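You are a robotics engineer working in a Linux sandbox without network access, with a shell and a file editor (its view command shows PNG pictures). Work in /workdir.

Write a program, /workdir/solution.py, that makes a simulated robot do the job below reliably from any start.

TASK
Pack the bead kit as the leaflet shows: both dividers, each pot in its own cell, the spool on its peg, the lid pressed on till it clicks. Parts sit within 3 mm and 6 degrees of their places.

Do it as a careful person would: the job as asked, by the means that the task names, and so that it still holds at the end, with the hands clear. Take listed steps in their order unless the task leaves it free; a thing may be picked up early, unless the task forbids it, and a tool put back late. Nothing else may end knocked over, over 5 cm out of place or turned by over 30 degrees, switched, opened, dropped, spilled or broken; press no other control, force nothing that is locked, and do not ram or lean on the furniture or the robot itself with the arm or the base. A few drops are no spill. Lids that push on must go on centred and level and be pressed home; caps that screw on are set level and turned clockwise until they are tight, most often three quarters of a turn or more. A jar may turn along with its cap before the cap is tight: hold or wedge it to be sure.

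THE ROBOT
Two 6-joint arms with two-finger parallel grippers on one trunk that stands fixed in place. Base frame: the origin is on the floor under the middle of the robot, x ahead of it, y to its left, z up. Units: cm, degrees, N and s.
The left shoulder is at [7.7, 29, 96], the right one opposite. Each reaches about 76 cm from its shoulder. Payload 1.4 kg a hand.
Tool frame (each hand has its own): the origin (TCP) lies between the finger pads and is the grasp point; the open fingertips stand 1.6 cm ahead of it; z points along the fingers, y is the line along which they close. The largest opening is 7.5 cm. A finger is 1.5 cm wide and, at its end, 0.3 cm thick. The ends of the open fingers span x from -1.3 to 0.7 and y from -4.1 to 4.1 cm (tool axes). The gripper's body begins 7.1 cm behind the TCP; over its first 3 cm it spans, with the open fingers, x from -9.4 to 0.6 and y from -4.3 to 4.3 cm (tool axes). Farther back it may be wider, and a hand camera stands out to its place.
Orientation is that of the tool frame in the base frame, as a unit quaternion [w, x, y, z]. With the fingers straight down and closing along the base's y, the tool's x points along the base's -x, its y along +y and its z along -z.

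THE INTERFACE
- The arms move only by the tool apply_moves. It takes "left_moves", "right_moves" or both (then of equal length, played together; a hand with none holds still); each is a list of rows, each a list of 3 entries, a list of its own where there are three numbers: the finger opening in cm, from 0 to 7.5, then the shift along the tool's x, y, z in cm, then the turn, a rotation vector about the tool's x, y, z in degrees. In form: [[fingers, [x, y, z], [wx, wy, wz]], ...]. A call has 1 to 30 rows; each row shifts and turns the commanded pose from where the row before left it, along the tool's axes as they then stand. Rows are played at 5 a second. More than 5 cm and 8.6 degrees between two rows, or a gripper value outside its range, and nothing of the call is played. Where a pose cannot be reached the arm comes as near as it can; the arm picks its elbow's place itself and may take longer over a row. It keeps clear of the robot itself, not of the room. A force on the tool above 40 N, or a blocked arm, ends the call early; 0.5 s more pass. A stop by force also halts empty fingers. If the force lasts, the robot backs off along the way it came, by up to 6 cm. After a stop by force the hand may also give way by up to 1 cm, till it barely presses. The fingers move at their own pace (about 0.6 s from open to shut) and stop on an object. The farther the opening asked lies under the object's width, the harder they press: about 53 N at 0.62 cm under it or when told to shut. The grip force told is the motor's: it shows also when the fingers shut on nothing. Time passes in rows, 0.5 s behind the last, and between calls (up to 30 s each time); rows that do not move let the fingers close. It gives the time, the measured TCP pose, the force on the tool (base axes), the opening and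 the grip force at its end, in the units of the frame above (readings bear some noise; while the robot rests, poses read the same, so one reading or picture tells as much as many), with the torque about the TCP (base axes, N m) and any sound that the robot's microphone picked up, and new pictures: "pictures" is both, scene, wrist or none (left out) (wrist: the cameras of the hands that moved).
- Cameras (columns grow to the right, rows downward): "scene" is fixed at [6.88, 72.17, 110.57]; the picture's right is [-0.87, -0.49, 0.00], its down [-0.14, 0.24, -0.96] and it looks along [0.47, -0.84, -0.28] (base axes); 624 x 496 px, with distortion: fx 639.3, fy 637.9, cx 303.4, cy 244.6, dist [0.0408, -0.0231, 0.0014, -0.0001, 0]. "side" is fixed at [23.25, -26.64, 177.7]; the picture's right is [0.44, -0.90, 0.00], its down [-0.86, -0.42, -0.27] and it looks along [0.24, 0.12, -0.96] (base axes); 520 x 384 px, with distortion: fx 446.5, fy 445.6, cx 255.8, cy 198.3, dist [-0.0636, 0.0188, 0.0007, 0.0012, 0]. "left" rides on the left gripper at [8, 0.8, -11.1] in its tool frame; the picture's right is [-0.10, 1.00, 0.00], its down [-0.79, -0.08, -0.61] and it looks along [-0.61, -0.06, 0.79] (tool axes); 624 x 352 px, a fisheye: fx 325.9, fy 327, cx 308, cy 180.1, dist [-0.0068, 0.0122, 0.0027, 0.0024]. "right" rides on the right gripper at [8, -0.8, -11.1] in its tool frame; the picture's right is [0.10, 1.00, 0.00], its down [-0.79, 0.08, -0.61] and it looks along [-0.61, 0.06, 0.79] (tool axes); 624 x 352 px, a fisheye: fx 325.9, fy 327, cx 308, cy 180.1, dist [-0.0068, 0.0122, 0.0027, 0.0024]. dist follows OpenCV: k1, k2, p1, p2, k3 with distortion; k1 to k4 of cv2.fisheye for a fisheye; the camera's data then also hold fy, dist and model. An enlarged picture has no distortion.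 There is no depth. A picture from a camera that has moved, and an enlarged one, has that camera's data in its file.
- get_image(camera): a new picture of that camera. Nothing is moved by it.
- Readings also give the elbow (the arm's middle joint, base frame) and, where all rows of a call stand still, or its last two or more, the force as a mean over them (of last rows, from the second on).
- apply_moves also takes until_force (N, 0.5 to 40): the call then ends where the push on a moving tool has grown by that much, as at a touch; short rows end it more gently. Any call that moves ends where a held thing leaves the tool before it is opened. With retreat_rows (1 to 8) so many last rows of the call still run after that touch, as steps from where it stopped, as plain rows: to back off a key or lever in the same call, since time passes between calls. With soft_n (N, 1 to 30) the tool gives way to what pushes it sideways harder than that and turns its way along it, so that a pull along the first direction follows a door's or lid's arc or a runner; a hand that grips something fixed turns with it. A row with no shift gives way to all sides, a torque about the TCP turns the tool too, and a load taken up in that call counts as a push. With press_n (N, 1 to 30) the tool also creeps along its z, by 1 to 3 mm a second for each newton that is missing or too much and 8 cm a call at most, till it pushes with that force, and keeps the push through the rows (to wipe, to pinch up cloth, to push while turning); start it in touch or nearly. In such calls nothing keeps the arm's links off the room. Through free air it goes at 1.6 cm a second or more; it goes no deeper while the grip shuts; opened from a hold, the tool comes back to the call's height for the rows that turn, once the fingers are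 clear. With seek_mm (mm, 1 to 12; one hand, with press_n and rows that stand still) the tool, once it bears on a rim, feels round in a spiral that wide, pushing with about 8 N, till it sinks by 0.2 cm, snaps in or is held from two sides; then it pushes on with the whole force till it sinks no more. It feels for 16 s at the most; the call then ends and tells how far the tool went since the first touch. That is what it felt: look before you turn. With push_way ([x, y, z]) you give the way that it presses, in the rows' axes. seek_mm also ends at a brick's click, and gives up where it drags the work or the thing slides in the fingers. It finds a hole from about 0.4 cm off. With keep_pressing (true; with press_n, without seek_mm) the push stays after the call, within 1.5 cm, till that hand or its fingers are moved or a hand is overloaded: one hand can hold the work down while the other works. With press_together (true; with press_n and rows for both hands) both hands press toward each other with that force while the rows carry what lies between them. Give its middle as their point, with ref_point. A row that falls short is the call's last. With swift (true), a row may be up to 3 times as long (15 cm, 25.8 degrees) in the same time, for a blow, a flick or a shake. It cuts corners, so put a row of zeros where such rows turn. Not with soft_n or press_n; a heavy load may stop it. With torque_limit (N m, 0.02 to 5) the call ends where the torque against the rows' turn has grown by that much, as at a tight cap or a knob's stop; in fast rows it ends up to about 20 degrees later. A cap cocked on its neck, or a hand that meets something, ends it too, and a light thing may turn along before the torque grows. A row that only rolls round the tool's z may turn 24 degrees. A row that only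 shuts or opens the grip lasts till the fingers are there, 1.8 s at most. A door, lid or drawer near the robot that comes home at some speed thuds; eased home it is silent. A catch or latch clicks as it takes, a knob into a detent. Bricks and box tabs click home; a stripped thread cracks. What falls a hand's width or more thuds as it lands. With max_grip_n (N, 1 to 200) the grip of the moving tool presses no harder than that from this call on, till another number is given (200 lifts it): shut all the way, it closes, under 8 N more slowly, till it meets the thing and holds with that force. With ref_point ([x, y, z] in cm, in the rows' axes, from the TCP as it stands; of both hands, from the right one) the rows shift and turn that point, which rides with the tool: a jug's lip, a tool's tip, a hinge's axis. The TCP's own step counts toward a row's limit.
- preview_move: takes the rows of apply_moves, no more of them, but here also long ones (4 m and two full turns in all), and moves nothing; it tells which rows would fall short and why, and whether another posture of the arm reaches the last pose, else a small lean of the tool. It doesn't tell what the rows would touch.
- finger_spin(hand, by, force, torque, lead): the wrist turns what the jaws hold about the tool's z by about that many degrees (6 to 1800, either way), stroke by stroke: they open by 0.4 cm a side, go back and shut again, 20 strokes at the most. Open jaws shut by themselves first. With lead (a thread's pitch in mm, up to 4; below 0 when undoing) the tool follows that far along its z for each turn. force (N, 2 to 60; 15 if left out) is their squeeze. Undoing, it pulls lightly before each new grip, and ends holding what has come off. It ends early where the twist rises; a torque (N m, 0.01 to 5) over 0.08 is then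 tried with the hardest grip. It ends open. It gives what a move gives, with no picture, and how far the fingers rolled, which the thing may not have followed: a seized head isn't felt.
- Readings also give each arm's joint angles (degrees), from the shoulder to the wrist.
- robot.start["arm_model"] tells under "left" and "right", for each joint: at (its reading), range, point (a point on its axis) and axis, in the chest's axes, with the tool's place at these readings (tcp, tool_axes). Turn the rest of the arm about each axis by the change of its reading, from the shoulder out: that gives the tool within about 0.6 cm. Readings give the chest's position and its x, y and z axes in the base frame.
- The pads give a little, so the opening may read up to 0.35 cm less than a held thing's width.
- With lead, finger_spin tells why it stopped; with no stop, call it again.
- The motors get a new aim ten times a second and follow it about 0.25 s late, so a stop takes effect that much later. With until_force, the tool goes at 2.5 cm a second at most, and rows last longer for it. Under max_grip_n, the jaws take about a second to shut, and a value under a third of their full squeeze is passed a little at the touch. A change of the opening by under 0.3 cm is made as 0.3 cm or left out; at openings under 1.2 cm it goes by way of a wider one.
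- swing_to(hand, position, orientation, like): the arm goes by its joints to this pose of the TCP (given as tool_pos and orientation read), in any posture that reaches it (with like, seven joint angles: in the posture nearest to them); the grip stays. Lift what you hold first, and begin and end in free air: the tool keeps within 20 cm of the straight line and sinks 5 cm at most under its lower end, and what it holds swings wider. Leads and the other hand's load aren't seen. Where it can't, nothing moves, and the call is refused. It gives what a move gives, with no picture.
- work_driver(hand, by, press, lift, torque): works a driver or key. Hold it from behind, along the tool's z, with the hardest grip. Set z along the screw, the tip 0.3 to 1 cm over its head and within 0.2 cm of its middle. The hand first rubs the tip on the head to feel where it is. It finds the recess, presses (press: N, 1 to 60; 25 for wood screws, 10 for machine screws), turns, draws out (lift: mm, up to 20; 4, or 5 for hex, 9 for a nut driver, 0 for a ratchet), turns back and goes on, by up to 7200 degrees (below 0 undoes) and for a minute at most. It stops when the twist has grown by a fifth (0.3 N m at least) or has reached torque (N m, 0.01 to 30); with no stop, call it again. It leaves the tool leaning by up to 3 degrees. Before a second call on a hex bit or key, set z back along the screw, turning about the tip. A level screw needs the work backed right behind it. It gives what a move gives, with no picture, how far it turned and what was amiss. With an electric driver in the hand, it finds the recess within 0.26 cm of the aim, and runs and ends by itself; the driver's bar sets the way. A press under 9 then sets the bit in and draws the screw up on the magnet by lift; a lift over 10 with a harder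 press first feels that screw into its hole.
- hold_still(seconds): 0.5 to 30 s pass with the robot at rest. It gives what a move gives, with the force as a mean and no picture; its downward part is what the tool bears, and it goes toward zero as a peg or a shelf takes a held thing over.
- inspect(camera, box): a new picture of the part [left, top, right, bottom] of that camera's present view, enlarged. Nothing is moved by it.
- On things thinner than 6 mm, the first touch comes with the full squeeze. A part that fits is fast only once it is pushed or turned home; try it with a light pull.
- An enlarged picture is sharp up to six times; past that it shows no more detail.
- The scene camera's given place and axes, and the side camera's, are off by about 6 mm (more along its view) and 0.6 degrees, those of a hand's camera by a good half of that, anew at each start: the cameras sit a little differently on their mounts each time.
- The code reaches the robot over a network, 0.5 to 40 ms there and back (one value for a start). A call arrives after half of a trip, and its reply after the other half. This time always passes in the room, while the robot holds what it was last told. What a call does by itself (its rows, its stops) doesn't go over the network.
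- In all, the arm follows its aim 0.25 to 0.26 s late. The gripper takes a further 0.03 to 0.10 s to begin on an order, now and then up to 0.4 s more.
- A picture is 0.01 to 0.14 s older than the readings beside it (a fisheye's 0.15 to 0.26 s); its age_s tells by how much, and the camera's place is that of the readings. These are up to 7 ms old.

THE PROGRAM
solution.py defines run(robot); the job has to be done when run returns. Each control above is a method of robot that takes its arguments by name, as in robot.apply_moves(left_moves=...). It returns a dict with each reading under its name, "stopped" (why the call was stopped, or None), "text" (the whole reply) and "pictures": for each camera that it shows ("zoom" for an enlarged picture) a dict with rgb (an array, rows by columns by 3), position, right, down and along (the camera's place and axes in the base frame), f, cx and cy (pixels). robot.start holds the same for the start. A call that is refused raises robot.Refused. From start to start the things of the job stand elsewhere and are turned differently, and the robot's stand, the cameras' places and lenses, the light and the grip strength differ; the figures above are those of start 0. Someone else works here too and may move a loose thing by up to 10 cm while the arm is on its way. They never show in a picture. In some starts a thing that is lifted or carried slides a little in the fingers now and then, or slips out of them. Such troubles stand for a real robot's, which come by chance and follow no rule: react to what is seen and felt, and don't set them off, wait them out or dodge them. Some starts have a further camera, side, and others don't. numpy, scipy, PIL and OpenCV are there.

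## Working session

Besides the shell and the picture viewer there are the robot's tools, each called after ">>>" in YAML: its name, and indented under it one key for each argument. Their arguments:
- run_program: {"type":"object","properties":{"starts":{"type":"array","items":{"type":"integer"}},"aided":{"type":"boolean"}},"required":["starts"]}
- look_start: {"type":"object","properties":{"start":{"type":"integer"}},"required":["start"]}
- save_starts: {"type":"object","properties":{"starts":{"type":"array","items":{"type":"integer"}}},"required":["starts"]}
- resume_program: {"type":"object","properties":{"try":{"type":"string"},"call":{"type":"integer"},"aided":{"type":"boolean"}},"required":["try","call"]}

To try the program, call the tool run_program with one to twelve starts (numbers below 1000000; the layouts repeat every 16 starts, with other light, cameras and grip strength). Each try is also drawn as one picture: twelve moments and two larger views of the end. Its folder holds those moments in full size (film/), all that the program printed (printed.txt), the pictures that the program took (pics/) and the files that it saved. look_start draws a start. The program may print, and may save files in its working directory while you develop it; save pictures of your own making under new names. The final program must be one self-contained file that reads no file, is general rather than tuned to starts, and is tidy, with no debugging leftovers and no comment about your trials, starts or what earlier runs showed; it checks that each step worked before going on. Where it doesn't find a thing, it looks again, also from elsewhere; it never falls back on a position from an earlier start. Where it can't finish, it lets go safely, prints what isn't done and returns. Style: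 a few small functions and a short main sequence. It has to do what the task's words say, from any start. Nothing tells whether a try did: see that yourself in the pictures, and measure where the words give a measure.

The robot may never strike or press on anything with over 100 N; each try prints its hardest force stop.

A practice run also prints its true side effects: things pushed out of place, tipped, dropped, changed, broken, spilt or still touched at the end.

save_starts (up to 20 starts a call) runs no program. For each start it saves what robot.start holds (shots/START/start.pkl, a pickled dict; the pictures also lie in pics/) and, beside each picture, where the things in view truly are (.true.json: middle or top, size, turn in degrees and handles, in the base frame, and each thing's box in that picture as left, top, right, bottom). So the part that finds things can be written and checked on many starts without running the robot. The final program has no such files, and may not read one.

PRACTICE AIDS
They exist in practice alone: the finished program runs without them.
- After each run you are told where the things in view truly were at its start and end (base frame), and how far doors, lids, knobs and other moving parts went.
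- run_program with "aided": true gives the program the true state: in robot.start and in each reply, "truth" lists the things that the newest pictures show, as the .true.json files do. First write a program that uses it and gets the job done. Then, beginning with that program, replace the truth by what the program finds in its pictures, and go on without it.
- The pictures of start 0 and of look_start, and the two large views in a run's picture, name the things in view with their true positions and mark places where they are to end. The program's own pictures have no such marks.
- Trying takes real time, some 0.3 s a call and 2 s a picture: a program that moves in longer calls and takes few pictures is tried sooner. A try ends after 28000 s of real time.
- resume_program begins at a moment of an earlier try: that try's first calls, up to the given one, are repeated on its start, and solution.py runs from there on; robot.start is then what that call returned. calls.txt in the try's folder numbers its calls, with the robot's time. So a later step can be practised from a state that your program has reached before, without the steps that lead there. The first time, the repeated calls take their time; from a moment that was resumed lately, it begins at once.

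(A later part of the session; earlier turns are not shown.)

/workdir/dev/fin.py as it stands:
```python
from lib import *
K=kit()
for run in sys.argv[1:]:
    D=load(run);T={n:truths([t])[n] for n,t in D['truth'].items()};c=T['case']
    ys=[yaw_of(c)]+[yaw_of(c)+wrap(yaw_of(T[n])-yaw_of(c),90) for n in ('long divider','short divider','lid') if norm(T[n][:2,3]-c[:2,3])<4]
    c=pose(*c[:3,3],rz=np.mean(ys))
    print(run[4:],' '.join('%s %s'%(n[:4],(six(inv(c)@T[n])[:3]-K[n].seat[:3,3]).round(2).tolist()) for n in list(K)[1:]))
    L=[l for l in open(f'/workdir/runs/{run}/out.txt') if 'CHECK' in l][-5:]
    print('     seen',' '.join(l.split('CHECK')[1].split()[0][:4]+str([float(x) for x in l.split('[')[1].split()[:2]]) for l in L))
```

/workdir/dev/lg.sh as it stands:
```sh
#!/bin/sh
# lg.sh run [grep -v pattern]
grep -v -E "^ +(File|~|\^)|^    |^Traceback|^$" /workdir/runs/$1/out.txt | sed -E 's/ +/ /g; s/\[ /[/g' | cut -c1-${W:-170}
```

```bash
cd /workdir; cd dev; python3 fin.py $(ls ../runs | grep ^042) 2>&1 | grep -v seen | cut -c1-230; cd ..; W=150 dev/lg.sh 042_start1114 | head -230
```

```text
start1019 long [-0.03, 0.09, 0.0] shor [-0.03, -0.05, 0.0] pink [0.07, -0.08, 0.0] yell [-0.12, -0.07, 0.0] blue [0.06, -0.03, 0.0] oran [0.02, -0.01, 0.0] spoo [-0.08, -0.02, 0.0] lid [0.0, 0.0, -0.0]
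start1114 long [0.05, -0.02, 0.0] shor [0.05, -0.02, 0.0] pink [-0.05, -0.1, 0.0] yell [-0.03, -0.14, 0.0] blue [-0.2, -0.05, 0.0] oran [0.1, -0.03, 0.0] spoo [0.02, -0.1, 0.0] lid [0.0, 0.0, -0.0]
start3012 long [-0.0, -0.06, 0.0] shor [-0.0, -0.06, 0.0] pink [0.01, -0.03, 0.0] yell [0.07, -0.03, 0.0] blue [0.05, 0.07, 0.0] oran [-0.09, -0.03, 0.0] spoo [0.09, 0.02, 0.0] lid [-0.0, -0.0, -0.0]
start3019 long [-0.02, 0.03, 0.0] shor [-0.02, 0.03, 0.0] pink [-0.09, -0.05, 0.0] yell [-0.04, -0.0, 0.0] blue [-0.05, -0.02, 0.0] oran [-0.01, 0.03, 0.0] spoo [-0.04, -0.05, 0.0] lid [0.0, 0.0, -0.0]
start4000 long [0.04, 0.02, 0.0] shor [0.04, 0.02, 0.0] pink [-0.04, 0.11, 0.0] yell [-0.01, 0.09, 0.0] blue [-0.11, 0.02, 0.0] oran [-0.09, 0.0, 0.0] spoo [-0.01, 0.02, 0.0] lid [0.0, -0.0, -0.0]
start4001 long [-0.03, -0.05, 0.0] shor [-0.03, -0.05, 0.0] pink [-0.04, -0.03, 0.0] yell [0.06, 0.02, 0.0] blue [0.02, -0.12, 0.0] oran [-0.02, -0.07, 0.0] spoo [-0.01, -0.12, 0.0] lid [0.0, 0.0, -0.0]
start4002 long [-0.03, 0.01, 0.0] shor [-0.03, 0.01, 0.0] pink [-0.03, -0.06, 0.0] yell [0.04, -0.04, 0.0] blue [-0.05, -0.03, 0.0] oran [-0.03, 0.08, 0.0] spoo [-0.07, -0.03, 0.0] lid [0.0, 0.0, -0.0]
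start4003 long [-0.03, 0.07, 0.0] shor [-0.03, 0.07, 0.0] pink [0.0, 0.0, 0.0] yell [0.05, 0.0, 0.0] blue [-0.0, -0.02, 0.0] oran [0.04, -0.02, 0.0] spoo [0.02, -0.08, 0.0] lid [0.0, 0.0, -0.0]
start4004 long [0.02, 0.06, 0.0] shor [-0.03, -0.02, 0.0] pink [0.04, -0.02, 0.0] yell [0.03, -0.02, 0.0] blue [-0.18, 0.03, 0.0] oran [-0.02, -0.07, 0.0] spoo [0.02, -0.01, 0.0] lid [-0.0, 0.0, -0.0]
start4005 long [0.05, -0.03, 0.0] shor [0.05, -0.03, 0.0] pink [-0.16, 0.04, 0.0] yell [0.0, -0.04, 0.0] blue [-0.03, 0.01, 0.0] oran [-0.06, 0.05, 0.0] spoo [-0.05, -0.09, 0.0] lid [0.0, 0.0, -0.0]
start4006 long [-0.03, -0.08, 0.0] shor [-0.03, -0.08, 0.0] pink [0.03, -0.08, 0.0] yell [0.05, -0.12, 0.0] blue [-0.07, -0.13, 0.0] oran [-0.05, -0.18, 0.0] spoo [0.04, -0.04, 0.0] lid [0.0, 0.0, -0.0]
start4007 long [0.04, -0.04, 0.0] shor [-0.03, 0.04, 0.0] pink [0.07, 0.03, 0.0] yell [0.03, -0.01, 0.0] blue [-0.01, 0.01, 0.0] oran [0.02, 0.19, 0.0] spoo [0.06, 0.04, 0.0] lid [-0.0, 0.0, -0.0]
 40 c17 v5 case [67.50 10.10 74.00 0.00 0.00 162.00]
 54 c23 v7 tips 20 [8.07 0.86 -10.96 -28.52 -31.35 91.71]
 71 c30 v9 tips 20 [7.78 -0.66 -10.74 -30.58 -27.66 81.06]
 86 c36 v11 calibrate left [64.14 5.38 75.45 -3.95 -1.78 73.14] 0.96
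 86 c36 v11 offsets [-0.00 0.06 0.48 3.35 0.71 -0.32 -0.00 -0.00 0.00 0.00 -0.00 -0.00 -0.19] rms 0.12 max 1.12
 90 c39 v13 calibrate left [63.07 6.43 74.02 -0.49 -0.37 73.30] 0.94
 90 c39 v13 offsets [-0.00 0.23 0.76 3.00 0.22 -1.38 -0.00 0.00 -0.00 -0.00 0.00 -0.00 -0.19] rms 0.42 max 1.00
 96 c42 v15 calibrate left [62.94 6.40 73.85 -0.62 0.10 72.17] 0.98
 96 c42 v15 offsets [-0.00 0.00 0.88 3.26 0.53 -0.80 0.00 0.00 -0.00 -0.00 0.00 -0.00 -0.19] rms 0.55 max 1.15
 102 c45 v17 calibrate left [62.50 6.50 73.35 -0.15 0.36 72.89] 0.95
 102 c45 v17 offsets [0.00 0.72 1.52 1.88 0.41 -1.24 -0.00 0.00 -0.00 0.00 -0.00 -0.00 -0.34] rms 0.67 max 1.37
 111 c50 v19 calibrate right [63.50 7.88 75.50 1.68 -3.32 71.42] 0.95
 111 c50 v19 offsets [-0.45 0.70 1.59 1.83 0.41 -1.26 0.11 0.04 0.38 2.66 1.14 -1.81 -0.33] rms 0.61 max 1.40
 116 c53 v21 calibrate right [63.10 6.48 73.66 0.23 0.23 72.62] 0.74
 116 c53 v21 offsets [-0.47 0.67 1.59 1.84 0.40 -1.25 0.23 -0.01 0.40 2.62 1.22 -1.83 -0.31] rms 0.59 max 1.40
 121 c56 v23 calibrate right [63.13 6.78 74.03 -0.45 -0.61 72.93] 0.89
 121 c56 v23 offsets [-0.61 0.70 1.55 1.87 0.40 -1.21 -0.18 0.38 0.37 2.38 0.80 -2.29 -0.33] rms 0.68 max 1.40
 132 c60 v25 calibrate right [62.70 6.62 73.55 0.43 0.31 73.06] 0.83
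 132 c60 v25 offsets [-0.64 0.66 1.52 1.91 0.39 -1.19 -0.34 0.51 1.33 1.21 0.69 -2.49 -0.31] rms 0.71 max 1.52
 132 c60 v25 offsets [-0.64 0.66 1.52 1.91 0.39 -1.19 -0.34 0.51 1.33 1.21 0.69 -2.49 -0.31] rms 0.71 max 1.52
 163 c75 v31 bounds 30.50 -46.50 45.50
 163 c75 v31 find case [62.59 6.57 73.69 0.00 0.00 73.05] 0.51
 163 c75 v31 find lid [61.30 30.40 73.69 0.00 0.00 3.00] 0.47
 163 c75 v31 find spool [50.60 3.90 73.69 0.00 0.00 0.00] 0.52
 163 c75 v31 find orange pot [38.20 -2.10 73.69 0.00 0.00 0.00] 0.75
 163 c75 v31 find blue pot [47.60 -24.10 73.69 0.00 0.00 0.00] 0.69
 163 c75 v31 find yellow pot [35.60 -19.10 73.69 0.00 0.00 0.00] 0.78
 163 c75 v31 find pink pot [52.60 -16.70 73.69 0.00 0.00 0.00] 0.68
 163 c75 v31 find short divider [46.55 23.25 74.29 0.00 0.00 87.00] 0.60
 163 c75 v31 find long divider [41.40 23.60 74.29 0.00 0.00 93.00] 0.58
 163 c75 v31 SNAP pack long divider
 163 c75 v31 case to [41.72 -1.51 73.69 0.00 0.00 137.83] cost 2.01 ['orange pot']
 163 c75 v31 plan orange pot 0.02 ('right', array([41.50, -29.50, 0.00]), 'pitch', 0)
 174 c78 v32 sight orange pot [38.24 -1.92 73.68 0.05 0.02 46.18] moved [0.04 0.18 -0.01] score 0.95 support 0.98
 180 c81 v32 gripped 3.59 [-0.15 -0.04 -0.44 -0.03 -0.19 -0.03] q [42.29 51.96 74.53 50.65 89.29 -1.72]
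 197 c91 v32 set down [0.24 -0.07 0.46 -0.23 -0.61 0.07]
 201 c94 v32 plan case 5.95 ('left', array([41.72, -1.51, 137.83]), 'pitch', 30)
 219 c100 v33 sight case [62.93 6.62 73.79 -0.27 -0.08 72.95] moved [0.34 0.05 0.10] score 0.53 support 0.79
 226 c103 v33 gripped 0.23 [0.10 0.02 0.05 0.02 -0.02 0.05] q [26.10 62.92 58.60 24.41 93.78 8.57]
 241 c111 v33 set down [-0.17 -0.05 -0.31 0.14 0.21 -0.09]
 253 c118 v35 calibrate left [42.18 -1.43 73.95 0.22 0.59 138.06] 0.98
 253 c118 v35 offsets [-0.65 0.76 1.47 1.85 0.44 -1.23 -0.35 0.47 1.31 1.25 0.68 -2.49 -0.28] rms 0.75 max 1.79
 258 c122 v37 calibrate left [42.13 -1.41 73.85 0.13 0.52 137.93] 0.99
 258 c122 v37 offsets [-0.65 0.86 1.41 1.80 0.49 -1.24 -0.34 0.46 1.30 1.26 0.67 -2.48 -0.28] rms 0.74 max 1.61
 266 c125 v39 calibrate left [41.99 -1.36 73.92 0.39 0.88 138.12] 0.98
 266 c125 v39 offsets [-0.66 0.93 0.78 2.33 0.56 -1.29 -0.34 0.43 1.27 1.30 0.66 -2.48 -0.26] rms 0.81 max 1.79
 271 c128 v41 calibrate left [41.90 -1.25 73.83 0.67 0.54 137.93] 0.94
 271 c128 v41 offsets [-0.70 0.76 1.69 1.54 0.52 -1.43 -0.41 0.35 1.22 1.40 0.63 -2.45 -0.21] rms 0.83 max 1.84
 280 c133 v43 calibrate right [41.88 -1.12 73.77 0.69 0.13 137.99] 0.93
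 280 c133 v43 offsets [-0.61 0.74 2.05 1.22 0.53 -1.38 -0.43 0.24 1.38 1.35 0.68 -2.41 -0.21] rms 0.86 max 1.84
 286 c137 v45 calibrate right [41.91 -1.24 73.80 1.53 0.48 138.10] 0.93
 286 c137 v45 offsets [-0.58 0.71 2.17 1.13 0.53 -1.34 -0.42 0.19 1.46 1.28 0.71 -2.37 -0.21] rms 0.96 max 3.98
 295 c141 v47 calibrate right [42.01 -1.24 73.97 0.23 -0.40 137.92] 0.95
 295 c141 v47 offsets [-0.59 0.68 2.19 1.13 0.52 -1.32 -0.45 0.20 1.57 1.19 0.70 -2.42 -0.19] rms 0.95 max 4.05
 305 c145 v49 calibrate right [42.03 -1.24 73.82 0.16 -0.33 137.86] 0.91
 305 c145 v49 offsets [-0.59 0.68 2.24 1.08 0.53 -1.32 -0.44 0.23 1.57 1.15 0.74 -2.44 -0.20] rms 0.92 max 3.95
 305 c145 v49 offsets [-0.59 0.68 2.24 1.08 0.53 -1.32 -0.44 0.23 1.57 1.15 0.74 -2.44 -0.20] rms 0.92 max 3.95
 305 c145 v49 plan long divider 0.99 ('left', array([39.80, 0.71, -42.08]), 'pitch', 0)
 314 c149 v50 sight long divider [41.24 23.65 74.41 -0.00 -0.00 -90.16] moved [-0.16 0.05 0.12] score 0.75 support 0.90
 320 c152 v50 gripped 0.22 [0.01 0.03 -0.07 -0.02 0.05 0.14] q [17.45 33.98 110.49 31.53 89.42 -71.83]
 323 c154 v50 SNAP slot_in 
 334 c159 v51 case left [-0.01 -0.01 0.19 0.17 0.25 0.09] support 0.87
 334 c160 v52 case right [-0.20 0.14 -0.43 -0.02 0.04 -0.11] support 0.82
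 334 c160 v52 SEEN long divider [0.24 -0.01 4.12 -0.02 -2.34 -0.09] change [-0.04 -0.02 0.24 0.00 0.51 -0.02] support 0.78
 338 c161 v52 AIM [-1.32 -0.00 0.04] away [0.12 -0.12 -1.04 -0.19 -0.08 0.04] q [42.28 51.02 68.68 53.77 89.50 1.00]
 341 c165 v53 case left [0.03 0.03 -0.02 -0.02 -0.01 0.07] support 0.88
 341 c166 v54 case right [-0.29 0.09 -0.41 -0.02 0.11 -0.17] support 0.83
 341 c166 v54 SEEN long divider [0.54 -0.04 3.83 -0.11 -3.44 -0.06] change [-0.00 0.00 0.01 -0.00 0.02 -0.01] support 0.81
 341 c166 v54 AIM [-0.17 0.12 0.05] away [-0.24 0.26 -0.83 0.70 0.63 0.06] q [42.20 51.03 68.88 52.40 89.29 1.00]
 344 c168 v55 case left [-0.35 0.27 -0.11 0.02 0.15 0.08] support 0.87
 344 c169 v56 case right [-0.08 -0.09 -0.29 0.04 -0.07 -0.19] support 0.90
 344 c169 v56 SEEN long divider [0.00 -0.03 1.86 -0.07 -0.93 -0.12] change [0.00 0.00 0.03 -0.00 -0.29 0.04] support 0.72
 344 c169 v56 ENDS [0.00 -0.02 1.78 0.00 -0.04 1.94]
 344 c169 v56 ENDS [0.00 -0.02 1.78 0.00 -0.04 1.94]
 344 c169 v56 ENDS [0.00 -0.02 1.78 0.00 -0.04 1.94]
 346 c171 v57 case left [-0.03 -0.01 0.11 -0.01 -0.02 -0.00] support 0.86
 346 c172 v58 case right [-0.13 -0.03 -0.41 0.04 -0.05 -0.17] support 0.90
 346 c172 v58 SEEN long divider [-0.03 -0.03 1.36 -0.11 0.10 -0.14] change [0.00 -0.00 -0.01 -0.00 0.05 -0.02] support 0.71
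 346 c172 v58 DOWN [-0.03 -0.02 1.36 -0.03 -0.04 1.35]
 348 c174 v59 case left [0.00 -0.02 0.01 -0.01 -0.02 -0.02] support 0.88
 348 c175 v60 case right [-0.14 -0.02 -0.42 0.02 0.04 -0.11] support 0.90
 348 c175 v60 SEEN long divider [-0.01 -0.03 0.01 -0.10 0.13 -0.10] change [-0.03 0.00 0.01 0.00 0.09 -0.03] support 0.83
 348 c175 v60 DOWN [-0.01 -0.02 0.02 -0.01 -0.04 0.00]
 363 c183 v61 case left [0.19 -0.05 -0.20 -0.33 0.10 -0.16] support 0.95
 363 c184 v62 case right [-0.23 0.02 -0.48 0.04 0.10 -0.13] support 0.94
 363 c184 v62 CHECK long divider [-0.04 0.03 -0.00 -0.00 -0.11 0.10] 0.67
 363 c184 v62 SNAP pack short divider
 363 c184 v62 case to [40.71 1.09 73.80 0.00 0.00 53.44] cost 2.06 ['spool']
 363 c184 v62 plan spool 1.89 ('right', array([48.50, -31.50, 0.00]), 'pitch', 30)
 374 c188 v63 sight spool [51.01 3.93 73.86 0.31 -0.38 43.12] moved [0.41 0.03 0.17] score 0.70 support 0.78
 381 c191 v63 gripped 4.43 [0.09 0.03 0.06 -0.14 0.52 0.07] q [37.02 53.24 74.11 18.89 85.92 -3.18]
 396 c200 v63 set down [0.03 -0.07 -0.08 -0.25 0.37 -0.07]
 401 c203 v63 plan case 1.11 ('right', array([40.71, 1.09, 53.44]), 'pitch', 0)
 409 c207 v64 sight case [41.66 -1.08 73.83 0.43 0.02 138.14] moved [-0.01 -0.05 -0.16] score 0.61 support 0.92
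 416 c210 v64 gripped 0.23 [-0.02 -0.03 0.03 0.01 0.16 0.07] q [37.55 56.38 69.26 51.44 88.94 -8.66]
 432 c219 v64 set down [0.12 0.12 0.07 -0.06 -0.11 0.17]
 436 c222 v64 plan short divider 1.58 ('left', array([42.38, 3.37, -36.73]), 'pitch', 10)
 453 c228 v65 sight short divider [46.38 23.69 74.41 -0.00 -0.00 -90.19] moved [-0.17 0.44 0.11] score 0.72 support 0.70
 460 c231 v65 gripped 0.19 [-0.15 0.21 0.07 -0.55 -0.14 0.23] q [13.40 40.46 96.80 37.11 79.73 -75.73]
 462 c233 v65 SNAP slot_in 
 473 c238 v66 case left [0.23 0.22 0.21 -0.15 0.22 0.00] support 0.95
 473 c239 v67 case right [0.08 -0.12 -0.28 -0.05 -0.00 -0.04] support 0.88
 473 c239 v67 SEEN short divider [0.23 -0.31 3.68 0.25 -2.05 -0.16] change [0.24 -0.02 0.03 -0.00 0.17 -0.11] support 0.79
 477 c240 v67 AIM [-0.89 -0.18 -0.03] away [-0.15 0.04 -1.19 0.19 0.05 -0.06] q [36.70 45.01 78.08 40.17 89.01 0.97]
 487 c249 v68 case left [0.05 -0.07 -0.00 -0.03 -0.10 -0.06] support 0.96
 487 c250 v69 case right [0.06 0.01 -0.35 0.04 0.09 0.02] support 0.88
 487 c250 v69 SEEN short divider [0.53 0.05 3.66 -0.26 -3.10 0.05] change [0.00 -0.00 -0.00 -0.00 -0.10 -0.07] support 0.78
 487 c250 v69 AIM [-0.07 -0.16 -0.01] away [-0.30 0.16 -0.72 0.57 0.32 -0.04] q [36.68 45.51 78.22 39.10 88.89 0.97]
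 489 c252 v70 case left [-0.19 0.19 0.00 0.01 0.05 0.45] support 0.96
 489 c253 v71 case right [0.16 -0.09 -0.33 0.10 -0.01 -0.01] support 0.89
 489 c253 v71 SEEN short divider [-0.01 0.00 1.93 -0.29 -1.09 -0.39] change [-0.01 -0.00 -0.00 -0.00 -0.27 -0.01] support 0.74
 489 c253 v71 ENDS [-0.01 0.03 1.84 -0.01 -0.03 2.01]
 491 c255 v72 case left [-0.17 0.15 -0.02 -0.03 -0.02 0.26] support 0.96
 491 c256 v73 case right [0.21 -0.04 -0.38 0.14 0.02 0.02] support 0.86
 491 c256 v73 SEEN short divider [-0.01 -0.02 1.49 -0.30 -0.42 -0.62] change [0.00 -0.00 0.01 -0.00 0.01 0.03] support 0.76
 491 c256 v73 ENDS [-0.01 0.03 1.46 -0.01 -0.07 1.52]
 491 c256 v73 ENDS [-0.01 0.03 1.46 -0.01 -0.07 1.52]
 493 c258 v74 case left [-0.03 0.06 -0.04 0.04 0.04 0.07] support 0.96
 493 c259 v75 case right [0.24 -0.10 -0.33 0.04 -0.03 -0.08] support 0.87
 493 c259 v75 SEEN short divider [-0.02 0.02 1.38 -0.07 -0.09 -0.17] change [-0.00 0.00 0.00 -0.00 0.01 0.01] support 0.75
 493 c259 v75 DOWN [-0.02 0.03 1.38 -0.02 0.00 1.39]
 495 c261 v76 case left [-0.04 0.01 -0.03 -0.09 0.00 -0.14] support 0.97
 495 c262 v77 case right [0.28 -0.12 -0.30 0.07 0.03 0.05] support 0.85
 495 c262 v77 SEEN short divider [-0.02 0.01 0.01 0.00 0.27 -0.10] change [-0.11 -0.00 -0.00 0.00 0.22 0.00] support 0.75
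 495 c262 v77 DOWN [-0.02 0.01 0.03 -0.02 -0.00 -0.01]
 510 c270 v78 case left [0.38 -0.13 -0.06 -0.05 -0.12 -0.24] support 0.94
 510 c271 v79 case right [0.39 -0.13 -0.35 0.17 -0.00 -0.36] support 0.88
 510 c271 v79 CHECK short divider [-0.00 -0.00 -0.01 0.00 -0.11 0.19] 0.69
 510 c271 v79 SNAP pack pink pot
 510 c271 v79 plan pink pot 2.35 ('right', array([38.90, 3.18, 53.86]), 'pitch', 10)
 520 c275 v80 sight pink pot [52.58 -16.85 73.67 0.03 -0.06 15.77] moved [-0.02 -0.15 -0.02] score 0.89 support 0.93
 527 c278 v80 gripped 3.59 [0.43 0.05 0.16 -0.03 0.62 -0.04] q [15.82 54.26 67.76 44.35 89.19 2.11]
 529 c280 v80 SNAP set_in 
 537 c284 v81 case right [0.47 -0.16 -0.04 0.44 -0.09 -0.61] support 0.94
 537 c285 v82 case left [-0.18 0.00 -0.15 -0.53 0.28 0.48] support 0.94
 537 c285 v82 SEEN pink pot [-0.63 0.53 4.92 0.06 1.03 0.45] change [-0.42 0.02 0.01 0.14 0.36 -0.00] support 0.81
 541 c286 v82 AIM [-1.77 -0.13 0.04] away [-0.17 -0.09 -2.61 -0.11 0.29 -0.02] q [45.82 46.98 68.02 51.42 87.89 -5.34]
 543 c288 v83 case right [-0.05 -0.05 -0.03 0.12 0.04 0.08] support 0.95
 543 c289 v84 case left [-0.16 0.04 -0.15 -0.70 0.29 0.33] support 0.94
 543 c289 v84 SEEN pink pot [0.29 -0.09 3.31 -0.16 -0.47 -0.10] change [-0.06 0.00 0.04 0.15 0.41 -0.00] support 0.76
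 543 c289 v84 AIM [-0.11 -0.16 -0.08] away [-0.25 -0.18 -0.81 -0.28 0.41 0.11] q [45.79 47.59 71.31 46.82 87.84 -5.31]
 545 c291 v85 case right [-0.01 -0.05 -0.00 0.01 0.01 0.01] support 0.93
 545 c292 v86 case left [-0.17 0.12 -0.13 -0.70 0.33 0.30] support 0.93
 545 c292 v86 SEEN pink pot [-0.29 0.01 1.81 0.09 1.24 -0.11] change [-0.02 -0.01 0.03 0.03 0.13 -0.00] support 0.79
 545 c292 v86 AIM [-2.20 -0.13 -0.08] away [0.18 0.24 -1.73 0.94 -0.81 0.11] q [45.80 49.27 71.91 46.13 87.83 -5.32]
 547 c294 v87 case right [-0.01 -0.00 0.06 0.01 -0.01 0.02] support 0.88
 547 c295 v88 case left [-0.16 0.11 -0.21 -0.74 0.36 0.26] support 0.94
 547 c295 v88 SEEN pink pot [0.35 -0.08 0.67 -0.14 -0.70 0.05] change [-0.01 0.01 0.00 0.05 0.08 -0.00] support 0.85
 547 c295 v88 AIM [0.13 -0.08 0.06] away [-0.28 -0.23 -0.59 -0.48 0.53 -0.05] q [45.80 49.29 74.49 41.49 87.80 -5.48]
 549 c297 v89 case right [-0.04 -0.05 -0.08 -0.06 0.03 -0.01] support 0.91
 549 c298 v90 case left [-0.13 0.15 -0.15 -0.67 0.35 0.26] support 0.93
 549 c298 v90 SEEN pink pot [0.13 -0.05 0.07 -0.08 -0.21 0.04] change [-0.03 -0.00 0.01 0.01 0.26 -0.00] support 0.83
 563 c305 v91 case left [-0.16 0.13 -0.22 -0.57 0.32 0.37] support 0.94
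 563 c306 v92 case right [-0.02 0.16 -0.07 -0.18 -0.02 0.05] support 0.88
 563 c306 v92 CHECK pink pot [0.14 -0.07 0.03 0.00 0.00 -0.00] 0.97
 563 c306 v92 SNAP pack yellow pot
 563 c306 v92 plan yellow pot 3.57 ('right', array([42.33, 7.00, 53.35]), 'pitch', 20)
 571 c309 v93 sight yellow pot [35.51 -18.98 73.78 0.06 -0.04 45.71] moved [-0.09 0.12 0.08] score 0.86 support 1.00
 578 c312 v93 gripped 3.60 [-0.23 -0.06 -0.24 -0.08 -0.32 0.01] q [19.02 17.02 134.67 7.62 80.44 -23.30]
 581 c314 v93 SNAP set_in 
 591 c318 v94 case right [0.13 0.17 0.07 -0.12 -0.16 0.09] support 0.84
 591 c319 v95 case left [-0.34 -0.01 -0.36 -0.42 0.59 0.24] support 0.93
 591 c319 v95 SEEN yellow pot [-0.39 0.05 5.26 0.50 0.35 0.07] change [-0.11 0.06 0.44 0.35 0.30 -0.00] support 0.46
 595 c320 v95 AIM [-2.41 -0.18 -0.15] away [0.18 0.26 -2.14 0.42 -0.37 0.21] q [46.15 48.57 68.48 40.27 86.89 -4.72]
 596 c322 v96 case right [0.06 -0.06 -0.03 0.02 -0.05 -0.16] support 0.84
 596 c323 v97 case left [-0.41 0.07 -0.34 -0.47 0.66 0.37] support 0.91
 596 c323 v97 SEEN yellow pot [0.34 0.08 3.40 0.13 -0.68 0.17] change [0.01 -0.01 -0.03 0.18 0.19 -0.00] support 0.62
 596 c323 v97 AIM [-0.05 0.34 0.05] away [-0.14 -0.32 -0.90 -0.62 0.30 -0.17] q [46.20 49.31 70.32 36.21 86.77 -4.85]
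 599 c325 v98 case right [-0.04 -0.01 0.00 -0.01 -0.02 0.02] support 0.92
 599 c326 v99 case left [-0.39 0.08 -0.35 -0.46 0.68 0.36] support 0.88
 599 c326 v99 SEEN yellow pot [-0.20 0.12 1.71 0.38 0.97 0.17] change [0.00 -0.02 -0.00 0.02 0.05 -0.00] support 0.58
 599 c326 v99 AIM [-2.01 0.27 0.09] away [0.22 0.09 -1.63 0.55 -0.88 -0.18] q [46.22 51.10 70.73 35.63 86.78 -4.86]
 601 c328 v100 case right [-0.03 -0.00 0.03 -0.08 -0.00 0.00] support 0.92
 601 c329 v101 case left [-0.37 0.09 -0.39 -0.36 0.69 0.38] support 0.84
 601 c329 v101 SEEN yellow pot [0.54 -0.06 1.22 -0.02 -0.82 0.04] change [-0.00 0.04 0.00 0.26 0.10 -0.00] support 0.67
 601 c329 v101 AIM [0.08 0.03 0.03] away [-0.37 -0.39 -1.14 -0.65 0.50 -0.04] q [46.30 51.18 72.09 32.28 87.28 -4.81]
 606 c334 v102 case right [0.01 -0.02 0.01 -0.01 0.04 -0.07] support 0.92
 606 c335 v103 case left [-0.39 0.11 -0.42 -0.34 0.68 0.45] support 0.86
 606 c335 v103 SEEN yellow pot [0.12 -0.00 0.33 0.19 -0.27 0.06] change [-0.01 0.01 0.00 0.10 0.12 -0.00] support 0.66
 606 c335 v103 AIM [0.01 0.05 0.05] away [-0.07 -0.09 -0.25 -0.33 0.01 -0.06] q [46.24 51.54 73.46 31.02 87.20 -4.80]
 609 c337 v104 case right [-0.05 -0.03 -0.03 -0.09 0.07 0.03] support 0.93
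 609 c338 v105 case left [-0.34 0.14 -0.39 -0.28 0.61 0.39] support 0.88
 609 c338 v105 SEEN yellow pot [0.14 0.00 0.30 0.27 -0.19 0.07] change [-0.01 0.01 0.00 0.08 0.14 -0.00] support 0.74
 609 c338 v105 AIM [0.10 0.07 0.05] away [-0.08 -0.12 -0.22 -0.31 -0.11 -0.07] q [46.27 51.62 73.49 30.96 87.20 -4.81]
 609 c339 v106 case right [0.00 0.00 0.00 -0.00 0.01 0.01] support 0.93
 609 c340 v107 case left [-0.34 0.14 -0.40 -0.29 0.60 0.36] support 0.87
 609 c340 v107 SEEN yellow pot [0.13 0.01 0.30 0.39 -0.08 0.06] change [-0.01 0.01 -0.00 0.13 0.12 -0.00] support 0.67
 609 c340 v107 AIM [0.06 0.09 0.03] away [-0.07 -0.11 -0.22 -0.30 -0.27 -0.06] q [46.27 51.62 73.49 30.96 87.20 -4.81]
 612 c342 v108 case right [-0.01 0.02 -0.03 0.04 -0.03 0.04] support 0.91
 612 c343 v109 case left [-0.33 0.13 -0.37 -0.31 0.64 0.34] support 0.86
 612 c343 v109 SEEN yellow pot [0.01 0.02 0.08 0.49 0.35 0.05] change [-0.01 -0.01 0.00 0.06 0.10 -0.00] support 0.64
 626 c350 v110 case left [-0.57 0.40 -0.44 -0.31 0.73 2.13] support 0.93
 626 c351 v111 case right [-0.32 0.44 -0.11 -0.00 0.13 1.99] support 0.89
 626 c351 v111 CHECK pink pot [0.13 -0.17 0.04 0.01 -0.00 -0.00] 0.95
 626 c351 v111 CHECK yellow pot [0.05 -0.23 0.03 -0.00 0.02 0.00] 0.94
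 626 c351 v111 SNAP pack pink pot
 626 c351 v111 plan pink pot 3.04 ('left', array([39.34, 2.94, -66.69]), 'pitch', 0)
 634 c354 v112 sight pink pot [39.08 3.14 74.30 0.04 0.03 -82.55] moved [-0.47 0.21 -0.02] score 0.92 support 0.85
 641 c357 v112 gripped 3.58 [0.22 -0.11 0.03 0.14 0.19 -0.06] q [44.31 48.38 78.30 49.11 89.50 -37.57]
 644 c359 v112 SNAP set_in 
 651 c363 v113 case left [-0.36 0.29 0.13 -0.00 0.23 1.95] support 0.95
 651 c364 v114 case right [-0.08 0.18 -0.38 -0.08 0.00 0.19] support 0.89
 651 c364 v114 SEEN pink pot [-0.01 -0.31 4.91 -0.17 0.08 -91.83] change [-0.25 -0.02 0.09 -0.13 0.28 -0.00] support 0.68
 655 c365 v114 AIM [-2.03 -0.15 -0.02] away [-0.10 0.01 -2.48 -0.02 0.18 -0.02] q [39.90 46.90 68.85 60.07 89.61 5.92]
 657 c367 v115 case left [-0.08 0.01 -0.05 -0.11 0.02 0.04] support 0.95
 657 c368 v116 case right [-0.03 0.18 -0.37 0.05 0.04 0.18] support 0.88
 657 c368 v116 SEEN pink pot [-0.02 -0.39 3.28 -0.65 -0.56 -90.09] change [-0.01 -0.00 0.03 -0.05 0.12 -0.00] support 0.79
 657 c368 v116 AIM [0.00 -0.02 0.09] away [-0.31 0.24 -0.78 0.49 0.60 0.09] q [39.92 47.73 71.39 55.87 89.45 5.87]
 659 c370 v117 case left [-0.10 0.13 0.09 0.03 0.00 -0.13] support 0.92
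 659 c371 v118 case right [-0.02 0.08 -0.43 0.01 0.03 0.13] support 0.86
 659 c371 v118 SEEN pink pot [-0.01 0.34 1.52 1.31 1.40 -89.93] change [-0.00 -0.02 0.01 -0.16 0.05 0.00] support 0.85
 659 c371 v118 AIM [-2.05 0.07 -0.05] away [0.27 -0.18 -1.44 -0.94 -1.44 -0.05] q [39.91 50.16 71.48 55.82 89.43 5.87]
 661 c373 v119 case left [0.02 -0.02 0.03 -0.08 -0.17 -0.03] support 0.90
 661 c374 v120 case right [-0.06 0.07 -0.46 -0.01 0.24 0.18] support 0.88
 661 c374 v120 SEEN pink pot [-0.03 -0.28 0.72 -0.86 -0.46 -89.92] change [-0.01 -0.00 0.01 -0.13 0.01 -0.00] support 0.86
 661 c374 v120 AIM [-0.15 -0.01 -0.09] away [-0.21 0.18 -0.64 0.69 0.54 -0.09] q [39.95 48.96 75.07 50.69 89.61 5.93]
 663 c376 v121 case left [-0.05 0.04 -0.02 0.05 0.05 0.01] support 0.92
 663 c377 v122 case right [-0.02 0.03 -0.47 -0.14 0.26 0.19] support 0.86
 663 c377 v122 SEEN pink pot [-0.01 0.06 0.04 -0.17 0.33 -89.92] change [-0.01 -0.00 0.00 -0.13 0.05 0.00] support 0.85
 677 c384 v123 case left [0.30 0.03 -0.17 -0.21 -0.02 0.14] support 0.91
 677 c385 v124 case right [-0.06 0.06 -0.53 0.04 0.33 0.16] support 0.87
 677 c385 v124 CHECK pink pot [-0.01 0.03 0.03 0.01 0.00 -0.00] 0.95
 677 c385 v124 SNAP pack yellow pot
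 677 c385 v124 plan yellow pot 3.49 ('left', array([41.65, 7.56, -4.84]), 'pitch', 0)
 687 c389 v125 sight yellow pot [41.99 7.37 74.17 -0.03 0.04 -21.83] moved [-0.63 0.41 -0.14] score 0.94 support 0.90
 694 c392 v125 gripped 3.58 [0.10 0.02 0.07 -0.06 0.12 -0.05] q [32.15 50.10 75.29 50.52 89.39 11.00]
 697 c394 v125 SNAP set_in 
 704 c398 v126 case left [0.03 -0.08 -0.11 0.10 0.05 -0.03] support 0.93
 704 c399 v127 case right [-0.12 0.14 -0.54 -0.16 0.36 0.18] support 0.90
 704 c399 v127 SEEN yellow pot [-0.07 0.25 5.04 0.30 0.39 -59.92] change [-0.33 -0.01 0.12 0.01 0.59 0.00] support 0.85
```

```bash
cd /workdir && W=150 dev/lg.sh 042_start1114 | tail -n +230 | grep -E "CHECK|SNAP|!!|plan|case to|set down" | head -90
```

```text
 826 c543 v185 SNAP set_in 
 937 c664 v229 !! stopped in row 3 (left hand): the force on the tool passed its limit at 40 N (the readings are from after the ['stopped in row 3 (le
 953 c672 v229 set down [-0.23 0.10 -0.34 0.37 1.21 0.02]
1004 c695 v237 CHECK pink pot [-0.14 0.24 0.03 0.00 0.00 0.00] 0.96
1004 c695 v237 SNAP pack pink pot
1004 c695 v237 plan pink pot 3.98 ('left', array([42.68, 0.56, -42.96]), 'pitch', 10)
1025 c704 v238 SNAP set_in 
1062 c737 v254 CHECK pink pot [0.02 -0.08 0.03 0.01 -0.00 0.00] 0.96
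1062 c737 v254 SNAP pack yellow pot
1062 c737 v254 plan yellow pot 2.56 ('left', array([47.26, 3.28, -28.35]), 'pitch', 10)
1080 c745 v255 SNAP set_in 
1118 c772 v267 CHECK pink pot [0.02 -0.06 0.04 0.02 -0.00 0.00] 0.97
1118 c772 v267 CHECK yellow pot [-0.05 -0.14 0.03 0.01 0.03 0.00] 0.92
1118 c772 v267 SNAP pack blue pot
1118 c772 v267 plan blue pot 2.78 ('right', array([45.23, -3.23, 106.67]), 'pitch', 0)
1135 c780 v268 SNAP set_in 
1168 c806 v280 CHECK pink pot [0.01 -0.07 0.04 0.02 -0.01 0.00] 0.90
1168 c806 v280 CHECK yellow pot [-0.05 -0.14 0.03 0.02 0.03 0.00] 0.90
1168 c806 v280 CHECK blue pot [-0.06 0.04 0.02 0.03 -0.01 0.00] 0.87
1168 c806 v280 SNAP pack orange pot
1168 c806 v280 plan orange pot 4.35 ('right', array([49.65, -0.74, 76.16]), 'pitch', 20)
1186 c814 v281 SNAP set_in 
1270 c895 v315 CHECK pink pot [-0.01 -0.09 0.04 0.03 -0.02 0.00] 0.89
1270 c895 v315 CHECK yellow pot [-0.20 0.10 0.05 0.00 0.01 -0.00] 0.93
1270 c895 v315 CHECK blue pot [-0.13 0.06 0.02 0.02 0.00 -0.00] 0.81
1270 c895 v315 CHECK orange pot [0.12 0.02 0.03 0.02 0.01 0.00] 0.85
1270 c895 v315 SNAP pack yellow pot
1270 c895 v315 plan yellow pot 5.40 ('left', array([48.03, 3.70, -26.82]), 'pitch', 20)
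1291 c904 v316 SNAP set_in 
1335 c943 v332 CHECK pink pot [-0.01 -0.08 0.05 0.02 -0.01 0.00] 0.87
1335 c943 v332 CHECK blue pot [-0.13 0.07 0.02 0.03 -0.00 -0.00] 0.83
1335 c943 v332 CHECK orange pot [0.12 0.04 0.03 0.02 0.01 -0.00] 0.83
1335 c943 v332 CHECK yellow pot [0.05 -0.11 0.05 0.02 0.02 -0.00] 0.93
1335 c943 v332 SNAP pack spool
1335 c943 v332 plan spool 1.99 ('right', array([40.07, -3.92, 33.25]), 'pitch', 0)
1353 c951 v333 SNAP set_in 
1391 c980 v345 CHECK pink pot [-0.02 -0.10 0.04 -0.00 0.02 0.00] 0.86
1391 c980 v345 CHECK blue pot [-0.14 0.05 0.03 0.00 0.01 0.00] 0.83
1391 c980 v345 CHECK orange pot [0.10 0.02 0.02 -0.01 0.02 0.00] 0.85
1391 c980 v345 CHECK yellow pot [0.04 -0.13 0.03 -0.01 0.03 -0.00] 0.90
1391 c980 v345 CHECK spool [0.09 -0.00 0.01 -0.02 -0.04 -0.00] 0.81
1391 c980 v345 SNAP pack lid
1391 c980 v345 plan lid 10 None
1391 c980 v345 plan lid 10.18 ('left', array([40.50, -17.50, 0.00]), 'pitch', 55)
1421 c991 v346 !! None ['left hand out of reach, approached as far as the arm can: row 3 (row 3: the arm would meet the other arm; short by 1.6 cm and
1434 c998 v346 set down [-0.20 -0.04 -0.81 0.52 1.02 -0.53]
1488 c1021 v354 CHECK pink pot [-0.03 -0.11 0.04 -0.01 0.01 0.00] 0.86
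1488 c1021 v354 CHECK blue pot [-0.15 0.03 0.04 -0.01 0.00 -0.00] 0.81
1488 c1021 v354 CHECK orange pot [0.10 -0.00 0.03 -0.01 0.02 -0.00] 0.81
1488 c1021 v354 CHECK yellow pot [0.04 -0.14 0.03 -0.02 0.03 -0.00] 0.90
1488 c1021 v354 CHECK spool [0.08 -0.01 0.02 -0.02 -0.04 -0.00] 0.79
1488 c1021 v354 SNAP pack lid
1488 c1021 v354 plan lid 1.80 ('right', array([44.43, -1.27, 32.70]), 'pitch', 10)
1503 c1029 v355 SNAP put_on 
1530 c1045 v360 !! None ['heard: snap']
```

```bash
cd /workdir && for r in 3012 4004 4000 4001 4006; do echo == $r; W=170 dev/lg.sh 042_start$r | grep -E "CHECK|SNAP pack|!!" | awk '/CHECK/{ s=$0; sub(/.*\[/,"",s); split(s,a," "); if (a[1]^2+a[2]^2+a[3]^2>0.04) print; next} {print}' | cut -c1-200 | head -40; done
```

```text
== 3012
 166 c76 v31 SNAP pack long divider
 292 c145 v60 SNAP pack short divider
 387 c203 v74 SNAP pack pink pot
 443 c242 v89 SNAP pack yellow pot
 513 c299 v112 SNAP pack blue pot
 647 c430 v161 CHECK pink pot [-0.04 -0.21 0.03 -0.03 0.01 -0.00] 0.88
 647 c430 v161 CHECK yellow pot [-0.08 -0.20 0.04 -0.05 0.03 0.00] 0.97
 647 c430 v161 SNAP pack pink pot
 710 c473 v176 SNAP pack yellow pot
 764 c513 v191 SNAP pack orange pot
 816 c547 v204 SNAP pack spool
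 871 c583 v217 SNAP pack lid
 957 c631 v225 !! None ['heard: snap']
== 4004
 166 c76 v31 SNAP pack long divider
 298 c153 v64 SNAP pack short divider
 398 c214 v80 SNAP pack pink pot
 454 c251 v93 SNAP pack yellow pot
 520 c300 v112 SNAP pack blue pot
 675 c471 v193 CHECK pink pot [-0.04 -0.21 0.02 -0.02 0.01 -0.00] 0.87
 675 c471 v193 CHECK yellow pot [-0.10 -0.19 0.03 -0.04 0.01 -0.00] 0.98
 675 c471 v193 SNAP pack pink pot
 730 c506 v206 CHECK blue pot [-0.30 0.26 0.03 -0.04 -0.01 0.00] 0.86
 730 c506 v206 SNAP pack yellow pot
 787 c548 v221 SNAP pack blue pot
 845 c591 v236 SNAP pack orange pot
 900 c626 v249 SNAP pack spool
 956 c663 v262 SNAP pack lid
1041 c706 v267 !! None ['heard: snap']
== 4000
 163 c75 v31 SNAP pack long divider
 332 c169 v63 SNAP pack short divider
 472 c248 v78 SNAP pack pink pot
 533 c291 v93 SNAP pack yellow pot
 656 c380 v121 SNAP pack blue pot
 715 c423 v138 SNAP pack orange pot
 774 c466 v155 SNAP pack spool
 834 c507 v169 SNAP pack lid
 864 c518 v170 !! None ['left hand out of reach, approached as far as the arm can: row 6 (row 6: the arm would meet the other arm; short by 0.7 cm and 0.0 degrees)']
 929 c547 v178 SNAP pack lid
 970 c568 v182 !! None ['heard: snap']
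== 4001
 165 c76 v31 SNAP pack long divider
 330 c175 v67 SNAP pack short divider
 432 c236 v81 SNAP pack pink pot
 519 c290 v95 SNAP pack yellow pot
 581 c338 v116 SNAP pack blue pot
 638 c377 v131 SNAP pack orange pot
 702 c424 v148 SNAP pack spool
 762 c464 v161 SNAP pack lid
 793 c475 v162 !! None ['left hand out of reach, approached as far as the arm can: row 19 (row 19: the arm would meet the other arm; short by 0.6 cm and 1.0 degrees)']
 806 c483 v162 !! None ['left hand out of reach, approached as far as the arm can: row 1 (row 1: the arm would meet the other arm; short by 0.6 cm and 0.0 degrees)']
 861 c507 v170 SNAP pack lid
 909 c534 v174 !! None ['heard: snap']
== 4006
 168 c75 v31 SNAP pack long divider
 401 c205 v65 SNAP pack short divider
 517 c272 v83 SNAP pack pink pot
 626 c350 v111 SNAP pack yellow pot
 700 c403 v128 SNAP pack blue pot
 756 c437 v141 SNAP pack orange pot
 858 c495 v155 SNAP pack spool
 880 c505 v156 !! stopped in row 10 (right hand): the held thing left the tool; the commanded pose is now the measured one ['stopped in row 10 (right hand): the held thin
 925 c524 v164 SNAP pack spool
 989 c568 v177 SNAP pack lid
1082 c611 v183 !! None ['heard: snap']
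```

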